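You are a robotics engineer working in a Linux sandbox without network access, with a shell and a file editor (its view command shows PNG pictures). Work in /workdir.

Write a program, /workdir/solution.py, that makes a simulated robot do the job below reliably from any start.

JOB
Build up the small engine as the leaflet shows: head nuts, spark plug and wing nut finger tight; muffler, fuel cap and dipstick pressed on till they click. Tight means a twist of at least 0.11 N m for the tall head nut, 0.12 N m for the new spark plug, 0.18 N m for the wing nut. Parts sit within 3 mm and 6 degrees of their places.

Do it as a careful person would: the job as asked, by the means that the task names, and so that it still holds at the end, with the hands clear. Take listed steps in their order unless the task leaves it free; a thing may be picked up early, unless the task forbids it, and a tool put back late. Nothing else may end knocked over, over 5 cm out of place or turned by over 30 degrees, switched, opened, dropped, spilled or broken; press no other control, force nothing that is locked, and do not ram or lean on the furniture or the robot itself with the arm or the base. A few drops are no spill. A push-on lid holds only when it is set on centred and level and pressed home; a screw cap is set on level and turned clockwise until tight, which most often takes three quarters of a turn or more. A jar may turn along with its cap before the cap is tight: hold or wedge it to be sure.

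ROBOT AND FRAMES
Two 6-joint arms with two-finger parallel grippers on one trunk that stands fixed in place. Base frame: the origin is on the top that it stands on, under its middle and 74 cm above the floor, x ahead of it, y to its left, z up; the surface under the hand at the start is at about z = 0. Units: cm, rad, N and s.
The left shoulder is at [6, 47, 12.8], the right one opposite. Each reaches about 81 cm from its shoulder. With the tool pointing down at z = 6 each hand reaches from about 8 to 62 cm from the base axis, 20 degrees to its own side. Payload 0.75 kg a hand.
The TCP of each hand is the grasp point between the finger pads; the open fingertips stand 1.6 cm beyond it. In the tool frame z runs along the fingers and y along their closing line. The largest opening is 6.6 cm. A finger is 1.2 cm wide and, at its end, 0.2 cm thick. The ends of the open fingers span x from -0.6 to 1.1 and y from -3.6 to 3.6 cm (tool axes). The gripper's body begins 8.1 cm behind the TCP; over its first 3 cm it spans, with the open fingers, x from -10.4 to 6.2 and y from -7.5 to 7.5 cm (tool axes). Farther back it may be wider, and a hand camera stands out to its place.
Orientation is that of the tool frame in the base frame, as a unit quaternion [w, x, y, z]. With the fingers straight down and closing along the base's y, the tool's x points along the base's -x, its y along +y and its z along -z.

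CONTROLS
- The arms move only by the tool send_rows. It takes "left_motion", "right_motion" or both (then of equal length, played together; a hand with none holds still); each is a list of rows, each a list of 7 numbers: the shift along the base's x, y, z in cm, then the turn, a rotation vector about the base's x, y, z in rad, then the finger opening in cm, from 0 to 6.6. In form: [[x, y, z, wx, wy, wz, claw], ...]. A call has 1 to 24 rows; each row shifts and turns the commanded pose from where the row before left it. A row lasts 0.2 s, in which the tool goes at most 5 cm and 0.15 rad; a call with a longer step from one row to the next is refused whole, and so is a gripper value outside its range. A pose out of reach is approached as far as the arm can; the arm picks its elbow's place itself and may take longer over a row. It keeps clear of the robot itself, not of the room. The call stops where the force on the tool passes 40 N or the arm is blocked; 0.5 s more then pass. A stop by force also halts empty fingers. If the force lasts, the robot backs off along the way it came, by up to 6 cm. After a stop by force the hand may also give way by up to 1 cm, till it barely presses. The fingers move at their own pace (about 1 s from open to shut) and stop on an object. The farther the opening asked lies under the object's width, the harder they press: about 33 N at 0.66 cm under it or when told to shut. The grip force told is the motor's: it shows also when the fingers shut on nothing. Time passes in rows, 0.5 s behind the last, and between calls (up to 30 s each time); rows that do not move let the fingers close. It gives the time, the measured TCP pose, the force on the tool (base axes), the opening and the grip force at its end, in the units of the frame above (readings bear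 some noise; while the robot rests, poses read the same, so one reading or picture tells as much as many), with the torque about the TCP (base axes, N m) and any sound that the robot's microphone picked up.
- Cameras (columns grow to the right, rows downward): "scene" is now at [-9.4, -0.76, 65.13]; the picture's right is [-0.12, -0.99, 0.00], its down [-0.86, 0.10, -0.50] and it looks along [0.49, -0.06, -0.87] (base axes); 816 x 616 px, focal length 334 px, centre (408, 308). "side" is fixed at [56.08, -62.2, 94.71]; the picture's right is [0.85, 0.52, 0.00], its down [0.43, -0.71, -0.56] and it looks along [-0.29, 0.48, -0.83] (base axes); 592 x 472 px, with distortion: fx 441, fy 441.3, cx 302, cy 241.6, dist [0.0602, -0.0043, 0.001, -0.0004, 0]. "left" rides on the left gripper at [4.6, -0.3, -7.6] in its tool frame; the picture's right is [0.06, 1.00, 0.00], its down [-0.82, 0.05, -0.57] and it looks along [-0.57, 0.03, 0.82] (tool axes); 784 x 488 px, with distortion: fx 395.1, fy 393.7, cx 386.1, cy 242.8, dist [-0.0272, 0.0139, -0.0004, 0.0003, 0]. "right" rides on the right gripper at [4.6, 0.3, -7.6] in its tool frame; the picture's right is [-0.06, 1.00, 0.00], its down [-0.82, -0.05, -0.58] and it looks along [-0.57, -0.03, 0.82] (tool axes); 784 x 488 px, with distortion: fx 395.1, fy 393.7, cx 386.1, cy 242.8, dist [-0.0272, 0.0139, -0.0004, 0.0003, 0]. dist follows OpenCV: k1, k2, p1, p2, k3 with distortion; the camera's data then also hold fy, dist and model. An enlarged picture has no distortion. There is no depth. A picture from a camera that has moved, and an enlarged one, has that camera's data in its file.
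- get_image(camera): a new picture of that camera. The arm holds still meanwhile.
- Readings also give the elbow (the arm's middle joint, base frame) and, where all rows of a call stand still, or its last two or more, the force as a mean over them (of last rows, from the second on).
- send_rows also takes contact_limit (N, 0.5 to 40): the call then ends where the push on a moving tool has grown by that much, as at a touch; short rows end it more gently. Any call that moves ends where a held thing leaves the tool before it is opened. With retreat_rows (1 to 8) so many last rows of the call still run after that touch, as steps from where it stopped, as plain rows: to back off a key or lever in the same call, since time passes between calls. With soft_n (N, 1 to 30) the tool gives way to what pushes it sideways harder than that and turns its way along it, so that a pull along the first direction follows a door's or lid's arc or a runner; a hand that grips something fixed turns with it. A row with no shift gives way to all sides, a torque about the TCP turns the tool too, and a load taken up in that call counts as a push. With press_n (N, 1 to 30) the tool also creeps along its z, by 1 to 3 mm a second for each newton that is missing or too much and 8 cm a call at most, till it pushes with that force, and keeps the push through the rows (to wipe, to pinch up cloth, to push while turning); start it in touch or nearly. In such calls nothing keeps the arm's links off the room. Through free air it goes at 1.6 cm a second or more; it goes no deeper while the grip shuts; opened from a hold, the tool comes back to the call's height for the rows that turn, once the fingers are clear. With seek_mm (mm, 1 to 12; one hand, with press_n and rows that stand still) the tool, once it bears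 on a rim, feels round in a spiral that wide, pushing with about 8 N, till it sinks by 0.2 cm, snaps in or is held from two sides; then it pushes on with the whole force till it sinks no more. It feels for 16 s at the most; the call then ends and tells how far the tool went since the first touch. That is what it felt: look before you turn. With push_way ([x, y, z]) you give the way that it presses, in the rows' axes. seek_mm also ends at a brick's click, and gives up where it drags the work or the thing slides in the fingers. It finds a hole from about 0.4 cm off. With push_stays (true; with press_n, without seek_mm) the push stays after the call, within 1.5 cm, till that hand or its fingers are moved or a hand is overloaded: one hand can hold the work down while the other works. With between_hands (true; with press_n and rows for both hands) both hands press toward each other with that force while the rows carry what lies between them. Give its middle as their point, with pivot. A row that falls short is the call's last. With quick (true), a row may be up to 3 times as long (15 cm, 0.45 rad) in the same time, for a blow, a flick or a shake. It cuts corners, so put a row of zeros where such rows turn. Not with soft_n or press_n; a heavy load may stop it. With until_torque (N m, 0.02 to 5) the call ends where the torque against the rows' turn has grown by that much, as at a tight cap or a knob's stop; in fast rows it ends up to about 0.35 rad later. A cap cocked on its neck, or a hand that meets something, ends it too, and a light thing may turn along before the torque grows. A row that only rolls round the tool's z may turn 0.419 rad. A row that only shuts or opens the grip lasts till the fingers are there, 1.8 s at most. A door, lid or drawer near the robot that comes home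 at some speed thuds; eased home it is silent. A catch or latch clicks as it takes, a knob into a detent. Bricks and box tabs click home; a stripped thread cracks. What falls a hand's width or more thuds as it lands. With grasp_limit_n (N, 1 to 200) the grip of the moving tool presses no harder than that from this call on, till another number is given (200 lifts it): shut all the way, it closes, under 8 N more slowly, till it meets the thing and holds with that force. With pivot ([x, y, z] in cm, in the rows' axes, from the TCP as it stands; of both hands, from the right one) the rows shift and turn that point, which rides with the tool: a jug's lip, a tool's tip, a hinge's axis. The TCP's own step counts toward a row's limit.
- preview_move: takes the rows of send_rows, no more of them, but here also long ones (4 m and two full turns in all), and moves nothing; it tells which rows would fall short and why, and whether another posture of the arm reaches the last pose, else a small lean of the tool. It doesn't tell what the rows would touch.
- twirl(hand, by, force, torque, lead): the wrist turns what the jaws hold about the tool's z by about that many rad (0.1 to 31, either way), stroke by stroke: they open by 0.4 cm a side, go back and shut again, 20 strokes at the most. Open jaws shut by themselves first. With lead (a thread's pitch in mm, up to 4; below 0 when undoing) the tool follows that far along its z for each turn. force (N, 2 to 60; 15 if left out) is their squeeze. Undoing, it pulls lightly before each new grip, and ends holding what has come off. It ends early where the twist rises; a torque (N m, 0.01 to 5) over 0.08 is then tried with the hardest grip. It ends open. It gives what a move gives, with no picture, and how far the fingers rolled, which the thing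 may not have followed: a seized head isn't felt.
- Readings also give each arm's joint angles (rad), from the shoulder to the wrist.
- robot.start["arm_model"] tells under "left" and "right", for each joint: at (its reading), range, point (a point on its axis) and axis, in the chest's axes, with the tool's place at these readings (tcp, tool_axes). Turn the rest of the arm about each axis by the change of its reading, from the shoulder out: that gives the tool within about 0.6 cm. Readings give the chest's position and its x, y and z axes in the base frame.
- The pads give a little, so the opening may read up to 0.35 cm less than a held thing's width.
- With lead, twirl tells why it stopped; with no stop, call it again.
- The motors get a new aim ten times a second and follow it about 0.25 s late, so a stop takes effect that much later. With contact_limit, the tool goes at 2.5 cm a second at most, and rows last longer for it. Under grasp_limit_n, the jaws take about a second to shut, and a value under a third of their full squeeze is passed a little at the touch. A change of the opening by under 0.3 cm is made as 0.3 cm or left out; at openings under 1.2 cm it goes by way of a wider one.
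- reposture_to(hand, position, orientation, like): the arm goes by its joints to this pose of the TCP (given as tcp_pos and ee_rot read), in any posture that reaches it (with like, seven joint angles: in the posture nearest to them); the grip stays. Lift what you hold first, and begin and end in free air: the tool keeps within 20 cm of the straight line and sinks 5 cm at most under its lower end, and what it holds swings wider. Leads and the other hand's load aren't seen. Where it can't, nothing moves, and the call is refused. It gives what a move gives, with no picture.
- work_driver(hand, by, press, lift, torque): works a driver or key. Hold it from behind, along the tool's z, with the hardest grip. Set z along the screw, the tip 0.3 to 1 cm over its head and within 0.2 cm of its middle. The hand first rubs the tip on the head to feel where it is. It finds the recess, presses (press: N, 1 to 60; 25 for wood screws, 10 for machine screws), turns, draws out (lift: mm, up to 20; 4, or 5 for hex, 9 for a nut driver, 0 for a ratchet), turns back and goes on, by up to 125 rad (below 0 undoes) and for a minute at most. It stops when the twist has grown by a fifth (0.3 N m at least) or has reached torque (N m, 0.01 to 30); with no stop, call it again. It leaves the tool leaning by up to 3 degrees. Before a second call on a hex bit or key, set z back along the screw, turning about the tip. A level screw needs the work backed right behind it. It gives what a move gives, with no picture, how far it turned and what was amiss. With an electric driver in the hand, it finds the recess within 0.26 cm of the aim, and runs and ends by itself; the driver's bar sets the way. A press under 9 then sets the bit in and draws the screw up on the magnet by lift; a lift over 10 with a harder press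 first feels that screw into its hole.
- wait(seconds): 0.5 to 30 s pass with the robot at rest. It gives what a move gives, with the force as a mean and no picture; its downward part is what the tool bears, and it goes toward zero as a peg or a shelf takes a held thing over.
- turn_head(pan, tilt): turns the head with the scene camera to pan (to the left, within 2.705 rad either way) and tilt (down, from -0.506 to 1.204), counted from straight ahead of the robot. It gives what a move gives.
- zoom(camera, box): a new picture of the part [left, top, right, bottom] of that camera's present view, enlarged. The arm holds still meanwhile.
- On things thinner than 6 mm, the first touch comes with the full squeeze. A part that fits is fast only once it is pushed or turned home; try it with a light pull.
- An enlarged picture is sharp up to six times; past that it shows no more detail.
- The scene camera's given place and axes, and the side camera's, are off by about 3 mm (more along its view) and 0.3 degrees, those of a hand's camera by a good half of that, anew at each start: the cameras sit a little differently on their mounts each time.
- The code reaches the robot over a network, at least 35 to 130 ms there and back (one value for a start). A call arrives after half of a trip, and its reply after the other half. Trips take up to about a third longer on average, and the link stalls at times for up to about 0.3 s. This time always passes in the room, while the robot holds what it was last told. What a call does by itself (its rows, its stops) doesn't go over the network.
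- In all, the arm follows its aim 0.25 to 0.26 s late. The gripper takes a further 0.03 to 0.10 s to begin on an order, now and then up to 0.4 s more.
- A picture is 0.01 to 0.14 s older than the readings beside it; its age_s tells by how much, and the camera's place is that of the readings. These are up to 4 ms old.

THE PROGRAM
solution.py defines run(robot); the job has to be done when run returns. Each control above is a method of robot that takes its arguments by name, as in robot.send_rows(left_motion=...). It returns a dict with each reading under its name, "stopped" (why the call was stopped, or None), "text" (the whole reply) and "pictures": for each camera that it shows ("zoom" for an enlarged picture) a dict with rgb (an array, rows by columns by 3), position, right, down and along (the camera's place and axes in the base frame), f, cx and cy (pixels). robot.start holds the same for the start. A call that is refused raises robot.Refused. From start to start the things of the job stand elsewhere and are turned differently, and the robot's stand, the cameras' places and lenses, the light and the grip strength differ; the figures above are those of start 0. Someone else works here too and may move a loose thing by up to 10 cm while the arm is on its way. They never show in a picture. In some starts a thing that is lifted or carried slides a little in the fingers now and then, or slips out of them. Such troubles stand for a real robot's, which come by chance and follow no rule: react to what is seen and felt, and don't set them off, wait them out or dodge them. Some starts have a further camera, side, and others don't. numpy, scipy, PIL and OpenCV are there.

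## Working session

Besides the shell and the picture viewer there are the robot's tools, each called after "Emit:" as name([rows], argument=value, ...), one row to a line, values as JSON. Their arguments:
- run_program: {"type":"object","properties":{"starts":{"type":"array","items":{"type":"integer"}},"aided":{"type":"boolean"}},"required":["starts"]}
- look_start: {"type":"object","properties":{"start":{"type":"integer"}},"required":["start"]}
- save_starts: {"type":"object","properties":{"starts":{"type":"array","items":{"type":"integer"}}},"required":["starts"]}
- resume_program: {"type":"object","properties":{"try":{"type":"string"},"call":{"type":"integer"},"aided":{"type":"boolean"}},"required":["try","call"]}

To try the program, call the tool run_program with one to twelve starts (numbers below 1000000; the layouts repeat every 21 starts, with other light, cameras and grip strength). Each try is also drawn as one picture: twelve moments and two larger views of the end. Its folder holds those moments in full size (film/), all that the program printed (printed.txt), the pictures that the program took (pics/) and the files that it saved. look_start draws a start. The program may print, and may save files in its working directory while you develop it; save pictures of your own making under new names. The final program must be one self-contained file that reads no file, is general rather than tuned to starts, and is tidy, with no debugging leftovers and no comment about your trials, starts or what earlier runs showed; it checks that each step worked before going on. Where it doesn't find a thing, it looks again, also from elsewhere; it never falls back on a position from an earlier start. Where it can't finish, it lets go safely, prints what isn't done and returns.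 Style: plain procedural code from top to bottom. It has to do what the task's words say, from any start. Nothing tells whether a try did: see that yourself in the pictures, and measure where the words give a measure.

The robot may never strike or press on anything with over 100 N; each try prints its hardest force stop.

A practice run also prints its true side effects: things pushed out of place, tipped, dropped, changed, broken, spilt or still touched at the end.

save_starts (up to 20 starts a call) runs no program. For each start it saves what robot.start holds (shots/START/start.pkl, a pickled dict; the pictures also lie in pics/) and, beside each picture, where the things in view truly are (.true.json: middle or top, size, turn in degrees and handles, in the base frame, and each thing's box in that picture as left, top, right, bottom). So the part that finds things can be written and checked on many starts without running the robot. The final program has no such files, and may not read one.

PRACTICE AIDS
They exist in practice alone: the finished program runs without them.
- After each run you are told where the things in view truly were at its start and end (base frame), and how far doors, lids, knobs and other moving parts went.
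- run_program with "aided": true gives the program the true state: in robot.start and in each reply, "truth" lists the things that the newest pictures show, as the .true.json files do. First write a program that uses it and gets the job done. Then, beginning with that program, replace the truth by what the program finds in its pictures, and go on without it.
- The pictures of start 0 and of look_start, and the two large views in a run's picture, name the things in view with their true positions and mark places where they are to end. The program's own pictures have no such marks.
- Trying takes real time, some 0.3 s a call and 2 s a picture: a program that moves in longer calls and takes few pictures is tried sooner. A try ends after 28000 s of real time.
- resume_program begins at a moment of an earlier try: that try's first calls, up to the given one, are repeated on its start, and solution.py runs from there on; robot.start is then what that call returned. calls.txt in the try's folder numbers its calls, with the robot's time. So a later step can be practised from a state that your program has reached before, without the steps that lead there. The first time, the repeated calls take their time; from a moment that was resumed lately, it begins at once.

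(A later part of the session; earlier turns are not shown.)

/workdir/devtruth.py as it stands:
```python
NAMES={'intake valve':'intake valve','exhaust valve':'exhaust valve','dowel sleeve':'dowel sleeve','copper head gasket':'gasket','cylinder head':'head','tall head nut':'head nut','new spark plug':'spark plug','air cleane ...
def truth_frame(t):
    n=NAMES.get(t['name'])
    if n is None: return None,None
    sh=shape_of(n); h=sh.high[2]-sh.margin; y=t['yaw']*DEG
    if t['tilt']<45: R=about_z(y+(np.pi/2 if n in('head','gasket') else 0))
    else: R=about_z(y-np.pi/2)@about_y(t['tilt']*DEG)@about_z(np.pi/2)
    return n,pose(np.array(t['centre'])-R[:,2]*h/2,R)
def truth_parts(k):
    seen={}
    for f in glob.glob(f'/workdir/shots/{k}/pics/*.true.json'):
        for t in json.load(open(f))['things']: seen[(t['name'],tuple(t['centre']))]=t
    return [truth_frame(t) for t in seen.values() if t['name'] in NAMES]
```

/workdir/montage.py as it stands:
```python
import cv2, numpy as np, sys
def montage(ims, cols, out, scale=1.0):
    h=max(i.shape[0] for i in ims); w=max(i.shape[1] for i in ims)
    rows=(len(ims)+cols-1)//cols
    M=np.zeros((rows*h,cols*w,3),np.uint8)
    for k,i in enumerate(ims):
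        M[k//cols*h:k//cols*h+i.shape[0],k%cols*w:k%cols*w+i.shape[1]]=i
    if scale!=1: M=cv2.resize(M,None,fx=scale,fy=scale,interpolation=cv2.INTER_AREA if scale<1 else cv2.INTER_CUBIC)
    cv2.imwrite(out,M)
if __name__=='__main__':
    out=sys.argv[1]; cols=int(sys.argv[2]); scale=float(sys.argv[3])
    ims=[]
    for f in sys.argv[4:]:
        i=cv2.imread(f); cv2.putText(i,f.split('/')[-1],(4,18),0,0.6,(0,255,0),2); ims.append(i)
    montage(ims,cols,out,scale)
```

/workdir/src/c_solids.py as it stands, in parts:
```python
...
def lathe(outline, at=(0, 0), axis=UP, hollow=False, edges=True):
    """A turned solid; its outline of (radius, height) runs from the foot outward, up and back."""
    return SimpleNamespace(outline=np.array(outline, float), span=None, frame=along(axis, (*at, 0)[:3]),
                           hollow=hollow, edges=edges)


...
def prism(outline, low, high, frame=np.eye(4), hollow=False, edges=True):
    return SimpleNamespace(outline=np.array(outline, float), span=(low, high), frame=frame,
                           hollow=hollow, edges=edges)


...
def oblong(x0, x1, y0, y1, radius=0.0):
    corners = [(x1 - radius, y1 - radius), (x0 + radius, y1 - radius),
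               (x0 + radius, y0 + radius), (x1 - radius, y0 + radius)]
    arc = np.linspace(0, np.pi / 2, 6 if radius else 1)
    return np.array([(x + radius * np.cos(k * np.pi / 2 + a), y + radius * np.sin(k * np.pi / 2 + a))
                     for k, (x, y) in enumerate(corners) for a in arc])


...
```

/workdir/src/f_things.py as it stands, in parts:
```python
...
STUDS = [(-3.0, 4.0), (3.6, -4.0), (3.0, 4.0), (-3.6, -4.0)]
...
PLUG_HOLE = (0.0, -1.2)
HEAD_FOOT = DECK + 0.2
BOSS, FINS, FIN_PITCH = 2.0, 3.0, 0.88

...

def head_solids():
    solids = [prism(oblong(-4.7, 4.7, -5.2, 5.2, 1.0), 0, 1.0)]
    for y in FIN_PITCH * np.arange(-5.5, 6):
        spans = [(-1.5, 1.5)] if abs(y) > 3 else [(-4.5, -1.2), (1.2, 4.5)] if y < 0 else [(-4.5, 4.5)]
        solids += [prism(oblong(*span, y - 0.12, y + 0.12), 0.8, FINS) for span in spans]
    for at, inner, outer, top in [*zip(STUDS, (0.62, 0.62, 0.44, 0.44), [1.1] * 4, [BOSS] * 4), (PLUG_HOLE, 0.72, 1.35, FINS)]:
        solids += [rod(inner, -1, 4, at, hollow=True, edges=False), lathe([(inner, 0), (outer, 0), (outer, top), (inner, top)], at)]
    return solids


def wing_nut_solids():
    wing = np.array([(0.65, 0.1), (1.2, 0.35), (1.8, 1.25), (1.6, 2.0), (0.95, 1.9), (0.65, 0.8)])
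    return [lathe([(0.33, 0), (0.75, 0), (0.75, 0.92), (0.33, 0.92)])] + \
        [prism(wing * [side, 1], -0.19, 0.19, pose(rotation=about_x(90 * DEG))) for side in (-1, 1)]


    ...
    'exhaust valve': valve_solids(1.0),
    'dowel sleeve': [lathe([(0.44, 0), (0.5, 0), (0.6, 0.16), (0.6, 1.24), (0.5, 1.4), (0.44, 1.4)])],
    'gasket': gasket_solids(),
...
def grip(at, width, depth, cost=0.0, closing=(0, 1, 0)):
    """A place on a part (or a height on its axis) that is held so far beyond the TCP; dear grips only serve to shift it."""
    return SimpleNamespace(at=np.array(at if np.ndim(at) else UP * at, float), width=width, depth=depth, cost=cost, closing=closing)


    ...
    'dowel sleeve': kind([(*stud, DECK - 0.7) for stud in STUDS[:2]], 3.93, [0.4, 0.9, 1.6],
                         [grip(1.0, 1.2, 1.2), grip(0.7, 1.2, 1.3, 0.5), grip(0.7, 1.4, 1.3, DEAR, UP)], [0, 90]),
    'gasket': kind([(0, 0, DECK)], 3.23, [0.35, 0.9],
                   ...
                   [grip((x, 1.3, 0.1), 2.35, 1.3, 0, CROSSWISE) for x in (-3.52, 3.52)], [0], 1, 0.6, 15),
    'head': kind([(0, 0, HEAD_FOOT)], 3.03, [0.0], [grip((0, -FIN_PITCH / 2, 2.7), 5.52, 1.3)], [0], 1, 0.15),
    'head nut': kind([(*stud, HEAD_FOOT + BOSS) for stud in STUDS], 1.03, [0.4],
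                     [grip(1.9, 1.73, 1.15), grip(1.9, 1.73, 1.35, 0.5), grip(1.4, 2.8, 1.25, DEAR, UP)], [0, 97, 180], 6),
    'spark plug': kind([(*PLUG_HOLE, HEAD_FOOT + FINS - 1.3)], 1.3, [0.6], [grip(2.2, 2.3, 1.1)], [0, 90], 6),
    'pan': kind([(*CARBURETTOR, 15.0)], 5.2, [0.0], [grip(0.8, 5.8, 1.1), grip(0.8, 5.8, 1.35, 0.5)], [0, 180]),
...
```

View /workdir/v/a.png

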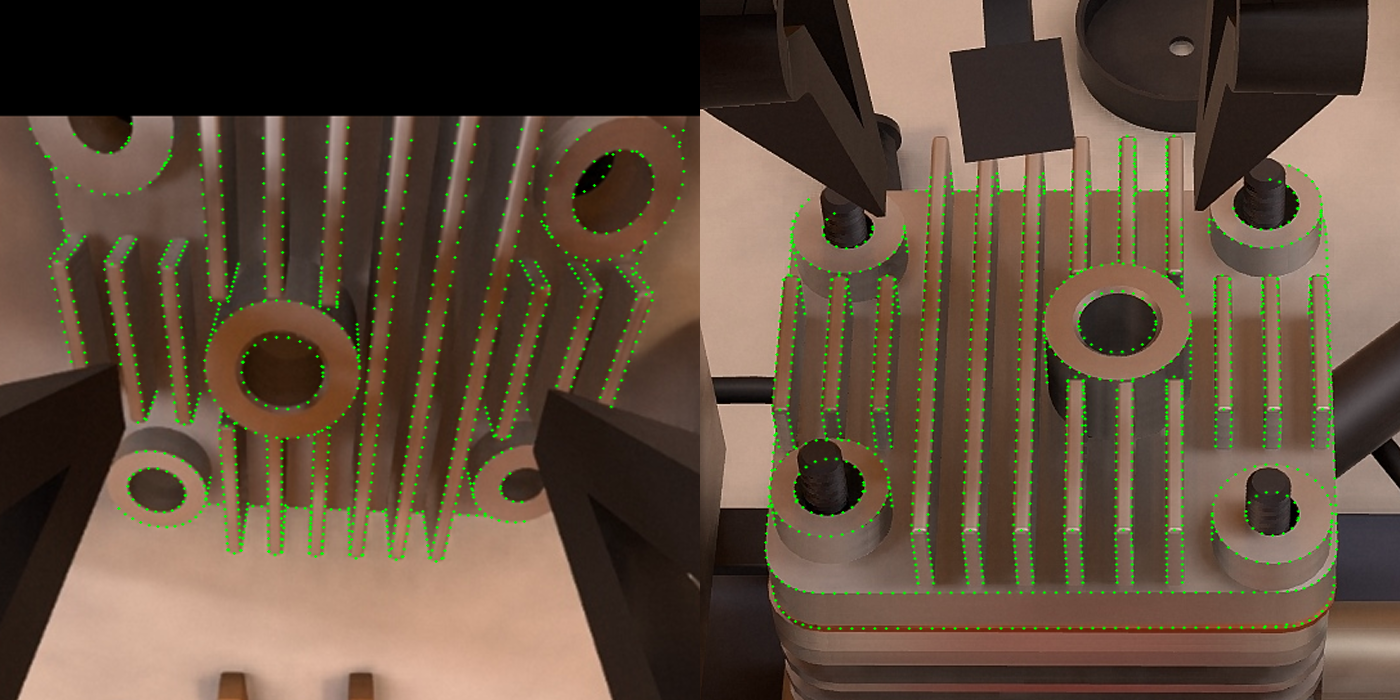

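```bash
cd /workdir && python3 - <<'EOF'
s=open('src/f_things.py').read()
a=s.index("def head_solids"); b=s.index("def wing_nut_solids")
s=s[:a]+'''def head_solids():
    solids = [prism(oblong(-4.7, 4.7, -5.2, 5.2, 1.0), 0, 1.15)]
    for y in 0.9 * np.arange(-5.5, 6):
        spans = [(-1.55, 1.55)] if abs(y) > 3 else [(-4.55, -1.2), (1.2, 4.55)] if y < 0 else [(-4.55, 4.55)]
        solids += [prism(oblong(*span, y - 0.14, y + 0.14), 0.8, 2.4 if abs(y) > 3 else 2.9) for span in spans]
    for at, inner, outer, top in [*zip(STUDS, (0.63, 0.63, 0.47, 0.47), [1.08] * 4, [BOSS] * 4), (PLUG_HOLE, 0.71, 1.35, PLUG_BOSS)]:
        solids += [rod(inner, -1, 4, at, hollow=True, edges=False), lathe([(inner, 0), (outer, 0), (outer, top), (inner, top)], at)]
    return solids


'''+s[b:]
s=s.replace("BOSS, FINS, FIN_PITCH = 2.0, 3.0, 0.88","BOSS, PLUG_BOSS = 2.0, 3.0").replace("HEAD_FOOT + FINS","HEAD_FOOT + PLUG_BOSS")
s=s.replace("[grip((0, -FIN_PITCH / 2, 2.7), 5.52, 1.3)], [0], 1, 0.15)","[grip((0, -0.08, 2.75), 4.94, 1.35)], [0], 1, 0.15)")
s=s.replace("(0.6, 0.16), (0.6, 1.24)","(0.6, 0.4), (0.6, 1.0)")
s=s.replace("[grip(1.0, 1.2, 1.2), grip(0.7, 1.2, 1.3, 0.5),","[grip(0.85, 1.2, 1.25), grip(0.85, 1.2, 1.42, 0.5),")
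open('src/f_things.py','w').write(s)
import cv2
from montage import montage
montage([cv2.imread(f'shots/{k}/pics/000_scene.png')[60:560] for k in (1,4,8,9,11,13,14,18,19)],3,'v/a.png',0.6)
EOF
```

```text
(no output)
```

View /workdir/v/a.png

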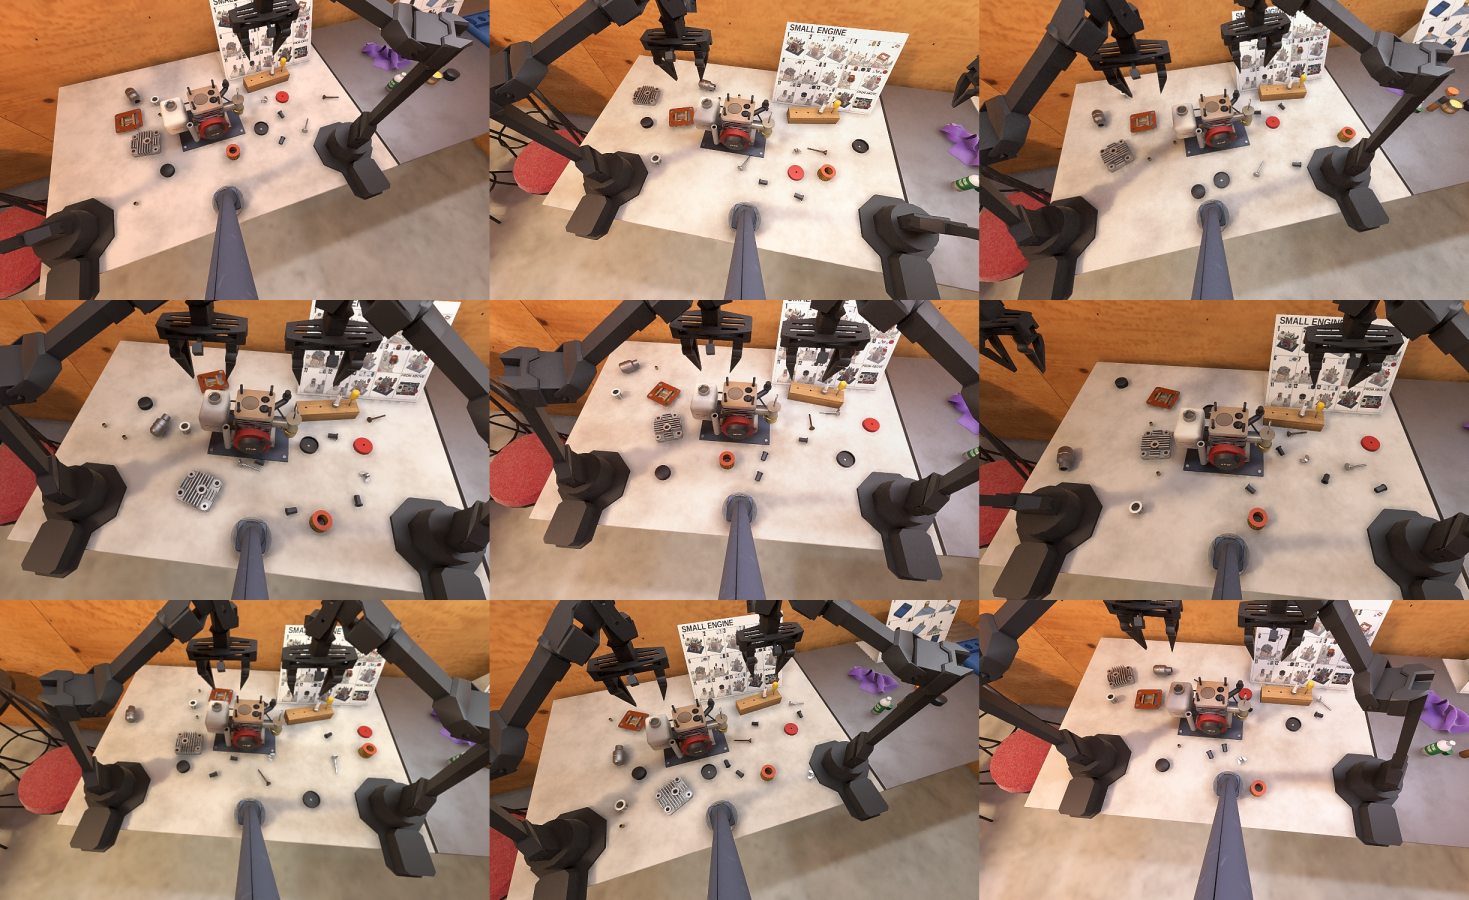

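```bash
cd /workdir && python3 -c "
import json
for f in ('015_left','016_zoom','004_zoom','000_scene'):
    d=json.load(open(f'runs/005_start0/pics/{f}.json')); print(f,d)
"; grep -n "zoombox" -A8 lib.py | head -14
```

```text
015_left {'position': [24.42, 10.63, 34.72], 'right': [0.6711, 0.7411, -0.0206], 'down': [0.5447, -0.4742, 0.6918], 'along': [0.5028, -0.4755, -0.7219], 'f': 395.1, 'cx': 386.1, 'cy': 242.8, 'fy': 393.7, 'dist': [-0.0272, 0.0139, -0.0004, 0.0003, 0], 'model': 'radial', 'age_s': 0.034}
016_zoom {'position': [24.42, 10.63, 34.72], 'right': [0.6711, 0.7411, -0.0206], 'down': [0.5447, -0.4742, 0.6918], 'along': [0.5028, -0.4755, -0.7219], 'f': 780.0, 'cx': 400.4, 'cy': 440.0, 'age_s': 0.048}
004_zoom {'position': [-9.4, -0.77, 65.13], 'right': [-0.1159, -0.9933, 0.0], 'down': [-0.8622, 0.1006, -0.4965], 'along': [0.4932, -0.0576, -0.868], 'f': 1999.7, 'cx': 683.1, 'cy': 657.9, 'age_s': 0.039}
000_scene {'position': [-9.4, -0.76, 65.13], 'right': [-0.1161, -0.9932, 0.0], 'down': [-0.8622, 0.1008, -0.4965], 'along': [0.4932, -0.0577, -0.868], 'f': 334.4, 'cx': 408.0, 'cy': 308.0, 'age_s': 0.028}
78:def zoombox(pic,P,z):
79-    from cam import proj
80-    u,v=proj(pic,P)[0]; H,W=pic['rgb'].shape[:2]; w=W/z/2; hh=H/z/2
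81-    u=np.clip(u,w,W-w); v=np.clip(v,hh,H-hh)
82-    return [int(u-w),int(v-hh),int(u+w),int(v+hh)]
```

```bash
cd /workdir; ls; wc -l src/*.py dev.py harness.py devtruth.py
```

```text
__pycache__
an1.py
an2.py
an3.py
an4.py
arm1.py
arm2.py
cam.py
dev.py
devtruth.py
eng.pkl
eng.py
eng2.py
exy.json
exy.py
harness.py
lg
lib.py
ls1.py
m1.py
m_head.py
montage.py
parts1.py
parts2.py
parts3.py
pfit.py
pics
runs
sheet.py
shots
solution.py
src
start0
t_eng.py
t_eng2.py
t_plan.py
t_why.py
v
   96 src/a_base.py
   43 src/b_arm.py
  145 src/c_solids.py
   54 src/d_robot_shape.py
  234 src/e_vision.py
  159 src/f_things.py
  133 src/g_world.py
  199 src/h_motion.py
  147 src/i_grasps.py
   50 src/j_start.py
  162 src/k_handling.py
   22 dev.py
  110 harness.py
   13 devtruth.py
 1567 total
```

```bash
cd /workdir; cat src/a_base.py src/b_arm.py src/c_solids.py src/d_robot_shape.py
```

```text
"""Builds up the small engine as its leaflet shows.

Every thing is described by a few simple solids. Their edges are fitted to the pictures, which tells
where the engine and the parts are, where the hands truly stand and how a part sits in the fingers.
The same solids serve to choose grasps and paths that touch nothing else. Units: cm, rad, N.
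"""
from functools import lru_cache
from itertools import product
from types import SimpleNamespace

import cv2
import numpy as np
from scipy.ndimage import map_coordinates
from scipy.spatial import ConvexHull
from scipy.spatial.transform import Rotation

DEG = np.pi / 180
UP = np.array([0.0, 0.0, 1.0])
norm = np.linalg.norm


# ---------------------------------------------------------------- poses

def turn(vector):
    return cv2.Rodrigues(np.asarray(vector, float))[0]


def turn_vector(rotation):
    return Rotation.from_matrix(rotation).as_rotvec()


def about_x(angle):
    return turn([angle, 0, 0])


def about_y(angle):
    return turn([0, angle, 0])


def about_z(angle):
    return turn([0, 0, angle])


def pose(place=(0, 0, 0), rotation=np.eye(3)):
    result = np.zeros(np.broadcast_shapes(np.shape(place)[:-1], np.shape(rotation)[:-2]) + (4, 4))
    result[..., :3, :3], result[..., :3, 3], result[..., 3, 3] = rotation, place, 1
    return result


def inverse(frame):
    back = frame[..., :3, :3].swapaxes(-1, -2)
    return pose(-(back @ frame[..., :3, 3:])[..., 0], back)


def place(frame, points):
    """Points given in a frame (or in each of many frames), in the frame's own surroundings."""
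    turned_points = np.asarray(points, float) @ frame[..., :3, :3].swapaxes(-1, -2)
    return turned_points + (frame[..., None, :3, 3] if frame.ndim > 2 and np.ndim(points) > 1 else frame[..., :3, 3])


def shifted(frame, shift):
    return pose(frame[..., :3, 3] + shift, frame[..., :3, :3])


def turned(frame, vector, pivot):
    rotation = turn(vector)
    return pose(pivot + rotation @ (frame[:3, 3] - pivot), rotation @ frame[:3, :3])


def difference(start, end):
    """The shift and the turn that lead from one pose to another."""
    return np.r_[end[:3, 3] - start[:3, 3], turn_vector(end[:3, :3] @ start[:3, :3].T)]


def unit(vectors):
    return vectors / np.maximum(norm(vectors, axis=-1, keepdims=True), 1e-9)


def wrapped(angle, period=2 * np.pi):
    return (angle + period / 2) % period - period / 2


def heading(vector):
    return np.arctan2(vector[1], vector[0])


def tilt(frame):
    return np.arccos(np.clip(frame[2, 2], -1, 1))


def along(direction, origin=(0, 0, 0)):
    """A frame whose z points along the direction."""
    direction = unit(np.asarray(direction, float))
    return pose(origin, about_z(heading(direction)) @ about_y(np.arccos(direction[2])))




# ---------------------------------------------------------------- the arms' geometry

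HANDS = ('left', 'right')
SHOULDER = {'left': np.array([6.0, 47.0, 12.8]), 'right': np.array([6.0, -47.0, 12.8])}
UPPER_ARM, ELBOW_BEND, FOREARM, HAND = np.hypot(30, 5.955), np.arctan2(5.955, 30), 30.0, 19.97


def spins(axis, angles):
    """Rotations about the y (1) or z (2) axis for an array of angles."""
    a, b = (axis + 1) % 3, (axis + 2) % 3
    result = np.zeros(np.shape(angles) + (3, 3))
    result[..., axis, axis] = 1
    result[..., a, a] = result[..., b, b] = np.cos(angles)
    result[..., b, a], result[..., a, b] = np.sin(angles), -np.sin(angles)
    return result


def arm_links(hand, joints):
    """The elbow, the wrist and the tool's pose for one or many sets of joint angles."""
    q = np.moveaxis(np.asarray(joints, float), -1, 0)
    waist = spins(2, q[0])
    elbow = SHOULDER[hand] + (waist @ spins(1, q[1] + ELBOW_BEND))[..., 2] * UPPER_ARM
    forearm = waist @ spins(1, q[1] + q[2])
    wrist = elbow + forearm[..., 2] * FOREARM
    rotation = forearm @ spins(2, q[3]) @ spins(1, q[4]) @ spins(2, q[5])
    return elbow, wrist, pose(wrist + rotation[..., 2] * HAND, rotation)


def forward(hand, joints):
    return arm_links(hand, joints)[2]


def backward(hand, tool):
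    """The joint angles for one or many poses of the tool; a pose too far off gives a straight elbow."""
    x, y, z = np.moveaxis(tool[..., :3, 3] - tool[..., :3, 2] * HAND - SHOULDER[hand], -1, 0)
    bend = np.arccos(np.clip((x * x + y * y + z * z - UPPER_ARM ** 2 - FOREARM ** 2) / (2 * UPPER_ARM * FOREARM), -1, 1))
    waist = np.arctan2(y, x)
    lift = np.arctan2(np.hypot(x, y), z) - np.arctan2(FOREARM * np.sin(bend), UPPER_ARM + FOREARM * np.cos(bend))
    rest = (spins(2, waist) @ spins(1, lift + bend)).swapaxes(-1, -2) @ tool[..., :3, :3]
    return np.stack([waist, lift - ELBOW_BEND, bend + ELBOW_BEND, np.arctan2(rest[..., 1, 2], rest[..., 0, 2]),
                     np.arccos(rest[..., 2, 2].clip(-1, 1)), np.arctan2(rest[..., 2, 1], -rest[..., 2, 0])], -1)
# ---------------------------------------------------------------- solids

def lathe(outline, at=(0, 0), axis=UP, hollow=False, edges=True):
    """A turned solid; its outline of (radius, height) runs from the foot outward, up and back."""
    return SimpleNamespace(outline=np.array(outline, float), span=None, frame=along(axis, (*at, 0)[:3]),
                           hollow=hollow, edges=edges)


def rod(radius, low, high, at=(0, 0), **more):
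    return lathe([(0, low), (radius, low), (radius, high), (0, high)], at, **more)


def pipe(radius, start, end, **more):
    way = np.subtract(end, start)
    return rod(radius, 0, norm(way), start, axis=way, **more)


def ring(radius, height, at=(0, 0)):
    """No more than a circular edge."""
    return lathe([(radius, height), (radius + 1e-3, height)], at)


def prism(outline, low, high, frame=np.eye(4), hollow=False, edges=True):
    return SimpleNamespace(outline=np.array(outline, float), span=(low, high), frame=frame,
                           hollow=hollow, edges=edges)


def polygon(radius, corners, centre=(0, 0), phase=0.0):
    angles = phase + np.arange(corners) * 2 * np.pi / corners
    return np.c_[np.cos(angles), np.sin(angles)] * radius + centre


def oblong(x0, x1, y0, y1, radius=0.0):
    corners = [(x1 - radius, y1 - radius), (x0 + radius, y1 - radius),
               (x0 + radius, y0 + radius), (x1 - radius, y0 + radius)]
    arc = np.linspace(0, np.pi / 2, 6 if radius else 1)
    return np.array([(x + radius * np.cos(k * np.pi / 2 + a), y + radius * np.sin(k * np.pi / 2 + a))
                     for k, (x, y) in enumerate(corners) for a in arc])


def outline_distance(outline, u, v, skip_axis):
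    """Signed distance of plane points from a closed outline."""
    nearest, inside = np.full(u.shape, 1e6, np.float32), np.zeros(u.shape, bool)
    for (u0, v0), (u1, v1) in zip(outline.tolist(), np.roll(outline, -1, 0).tolist()):
        du, dv = u1 - u0, v1 - v0
        if dv:
            inside ^= ((v0 > v) != (v1 > v)) & (u < u0 + (v - v0) * du / dv)
        if not (skip_axis and u0 == u1 == 0):
            share = np.clip(((u - u0) * du + (v - v0) * dv) / (du * du + dv * dv + 1e-12), 0, 1)
            nearest = np.minimum(nearest, (u - u0 - share * du) ** 2 + (v - v0 - share * dv) ** 2)
    return np.where(inside, -1, 1) * np.sqrt(nearest)


def solid_distance(solid, points):
    x, y, z = np.moveaxis(place(inverse(solid.frame), points).astype(np.float32), -1, 0)
    if solid.span is None:
        return outline_distance(solid.outline, np.hypot(x, y), z, True)
    side = outline_distance(solid.outline, x, y, False)
    end = np.maximum(solid.span[0] - z, z - solid.span[1])
    return np.minimum(np.maximum(side, end), 0) + np.hypot(np.maximum(side, 0), np.maximum(end, 0))


def solid_box(solid):
    low, high = solid.outline.min(0), solid.outline.max(0)
    spans = [(-high[0], high[0])] * 2 + [(low[1], high[1])] if solid.span is None else \
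        [*zip(low, high), solid.span]
    corners = place(solid.frame, list(product(*spans)))
    return corners.min(0), corners.max(0)


def spread(length, pitch, least=1, most=40):
    count = int(np.clip(round(length / pitch), least, most))
    return (np.arange(count) + 0.5) / count


def solid_edges(solid, pitch):
    """Samples of a solid's creases (point, tangent) and of the lines that may become its contour."""
    creases, flanks = [np.zeros((0, 6))], [np.zeros((0, 16))]
    frame, outline = solid.frame, solid.outline
    ways = np.roll(outline, -1, 0) - outline
    for corner, way, before in zip(outline[len(outline) < 3:], ways, np.roll(ways, 1, 0)):
        sharp = unit(way) @ unit(before) < np.cos(25 * DEG)
        lines = []
        if solid.span is not None:
            lines = [(np.r_[corner, z], np.r_[way, 0]) for z in solid.span]
            lines += [(np.r_[corner, solid.span[0]], UP * np.ptp(solid.span))] * bool(sharp)
        else:
            if sharp and corner[0] > 0:
                angles = 2 * np.pi * spread(2 * np.pi * corner[0], pitch, 12, 48)
                ring = np.c_[np.cos(angles), np.sin(angles), 0 * angles]
                creases.append(np.c_[place(frame, ring * corner[0] + UP * corner[1]),
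                                     np.cross(UP, ring) @ frame[:3, :3].T])
            if abs(way[1]) > 0.05 and corner[0] + way[0] / 2 > 0:
                flanks += [np.r_[frame[:3, 3], frame[:3, :3].T.ravel(), corner + share * way,
                                 way[0] / way[1], side][None]
                           for share in spread(norm(way), pitch) for side in (-1, 1)]
        for start, line in lines:
            points = start + spread(norm(line), pitch)[:, None] * line
            creases.append(np.c_[place(frame, points), np.tile(frame[:3, :3] @ unit(line), (len(points), 1))])
    return np.vstack(creases), np.vstack(flanks)


def contour(flanks, eye):
    """Where the turned flanks are grazed by the view from the eye."""
    origin, axes = flanks[:, :3], flanks[:, 3:12].reshape(-1, 3, 3)
    radius, height, slope, side = flanks[:, 12:].T
    x, y, z = np.einsum('nij,nj->in', axes, eye - origin)
    cosine = (radius + slope * (z - height)) / np.maximum(np.hypot(x, y), 1e-6)
    angle = np.arctan2(y, x) + side * np.arccos(np.clip(cosine, -1, 1))
    outward = axes[:, 0] * np.cos(angle)[:, None] + axes[:, 1] * np.sin(angle)[:, None]
    points = origin + outward * radius[:, None] + axes[:, 2] * height[:, None]
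    return np.c_[points, unit(outward * slope[:, None] + axes[:, 2])], np.abs(cosine) < 0.98


def build(solids, pitch, step, margin):
    """A shape: a grid of signed distances from the solids, and the samples of their edges."""
    boxes = [solid_box(solid) for solid in solids]
    low = np.min([box[0] for box in boxes], 0) - margin
    high = np.max([box[1] for box in boxes], 0) + margin
    grid = np.full(np.ceil((high - low) / step).astype(int) + 1, margin, np.float32)
    for solid, box in zip(solids, boxes):
        if len(solid.outline) < 3:
            continue
        first = np.floor((box[0] - margin - low) / step + 1e-6).astype(int)
        last = np.minimum(np.ceil((box[1] + margin - low) / step).astype(int) + 1, grid.shape)
        for x in range(first[0], last[0], 16):
            block = np.s_[x:min(x + 16, last[0]), first[1]:last[1], first[2]:last[2]]
            distance = solid_distance(solid, np.moveaxis(np.mgrid[block], 0, -1) * step + low)
            grid[block] = np.maximum(grid[block], -distance) if solid.hollow else \
                np.minimum(grid[block], distance)
    samples = [solid_edges(solid, pitch) for solid in solids if solid.edges] or [(np.zeros((0, 6)), np.zeros((0, 16)))]
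    return SimpleNamespace(grid=grid, low=low, high=high, step=step, margin=margin, solids=solids,
                           middle=(low + high) / 2, size=norm(high - low - 2 * margin) / 2,
                           creases=np.vstack([s[0] for s in samples]), flanks=np.vstack([s[1] for s in samples]))


def distance_to(shape, points):
    """Signed distance of points (in the shape's frame) from it, at most the shape's margin."""
    cells = (points.reshape(-1, 3) - shape.low) / shape.step
    result = np.full(len(cells), shape.margin, np.float32)
    near = ((cells >= 0) & (cells <= np.array(shape.grid.shape) - 1)).all(1)
    result[near] = map_coordinates(shape.grid, cells[near].T, order=1)
    return result.reshape(points.shape[:-1])


# ---------------------------------------------------------------- the hand's shape (tool frame)

TIP = 1.6
FINGER_SECTIONS = [  # z, x from, x to, inner y, outer y, when shut
    (1.65, -0.55, 0.55, 0.0, 0.2), (-0.2, -1.0, 1.0, 0.05, 0.95), (-3.7, -2.0, 1.95, 0.4, 2.35),
    (-4.6, -2.3, 2.75, 0.45, 2.5), (-5.8, -2.6, 2.75, 0.45, 2.55), (-8.2, -2.0, 2.0, 0.45, 2.55)]
HAND_BLOCKS = [  # rail, motor, camera, bracket
    list(product((-2.0, 2.0), (-7.5, 7.5), (-8.0, -11.2))),
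    list(product((-3.6, 2.9), (-2.4, 2.4), (-9.2, -21.0))),
    [(x, y, z) for x, z in ((5.0, -7.2), (6.2, -8.7), (4.8, -9.7), (2.0, -9.3), (2.0, -8.4)) for y in (-1.3, 1.3)],
    [(x, y, z) for x, z in ((-9.6, -9.9), (-10.6, -12.6), (-6.6, -14.2), (-3.4, -13.4), (-3.4, -11.4))
     for y in (-2.8, 2.8)]]


def hand_pieces(opening):
    """The corners of the convex pieces that the hand is made of."""
    rings = [[(x, y + opening / 2, z) for x in (x0, x1) for y in (y0, y1)] for z, x0, x1, y0, y1 in FINGER_SECTIONS]
    finger = [np.vstack(rings[:2]), np.vstack(rings[1:3]), np.vstack(rings[2:])]
    return [piece * [1, side, 1] for piece in finger for side in (-1, 1)] + [np.array(b) for b in HAND_BLOCKS]


def hull_planes(corners, margin):
    return np.unique(ConvexHull(corners).equations.round(6), axis=0) - [0, 0, 0, margin]




def skin(corners, pitch):
    """Points all over a convex piece."""
    points = [corners]
    for triangle in corners[ConvexHull(corners).simplices]:
        count = int(np.ceil(norm(triangle - np.roll(triangle, 1, 0), axis=1).max() / pitch))
        points.append([(i, j, count - i - j) for i in range(count + 1) for j in range(count + 1 - i)] @ triangle / count)
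    points = np.vstack(points)
    return np.vstack([corners, points[np.unique(np.round(points / pitch), axis=0, return_index=True)[1]]])


@lru_cache(None)
def shut_hand():
    """Balls (x, y, z, radius) that cover the shut hand, and the side to which each moves as it opens."""
    pieces = zip(hand_pieces(0), np.repeat([0.35, 0.6, 1.2, 2.2, 2.2], 2), np.repeat([0, 0, 0.3, 1, 1], 2),
                 [-1, 1] * 3 + [0] * 4)
    return np.vstack([np.c_[points, np.tile([radius, side], (len(points), 1))]
                      for piece, pitch, radius, side in pieces for points in [skin(piece, pitch)]])


def hand_balls(opening):
    balls = shut_hand()
    return balls[:, :4] + np.outer(balls[:, 4], [0, opening / 2, 0, 0])


def link_corners(start, end, half):
    """A box round one of the arm's links."""
    return place(along(end - start, start), list(product((-half, half), (-half, half), (-half, norm(end - start) + half))))
```

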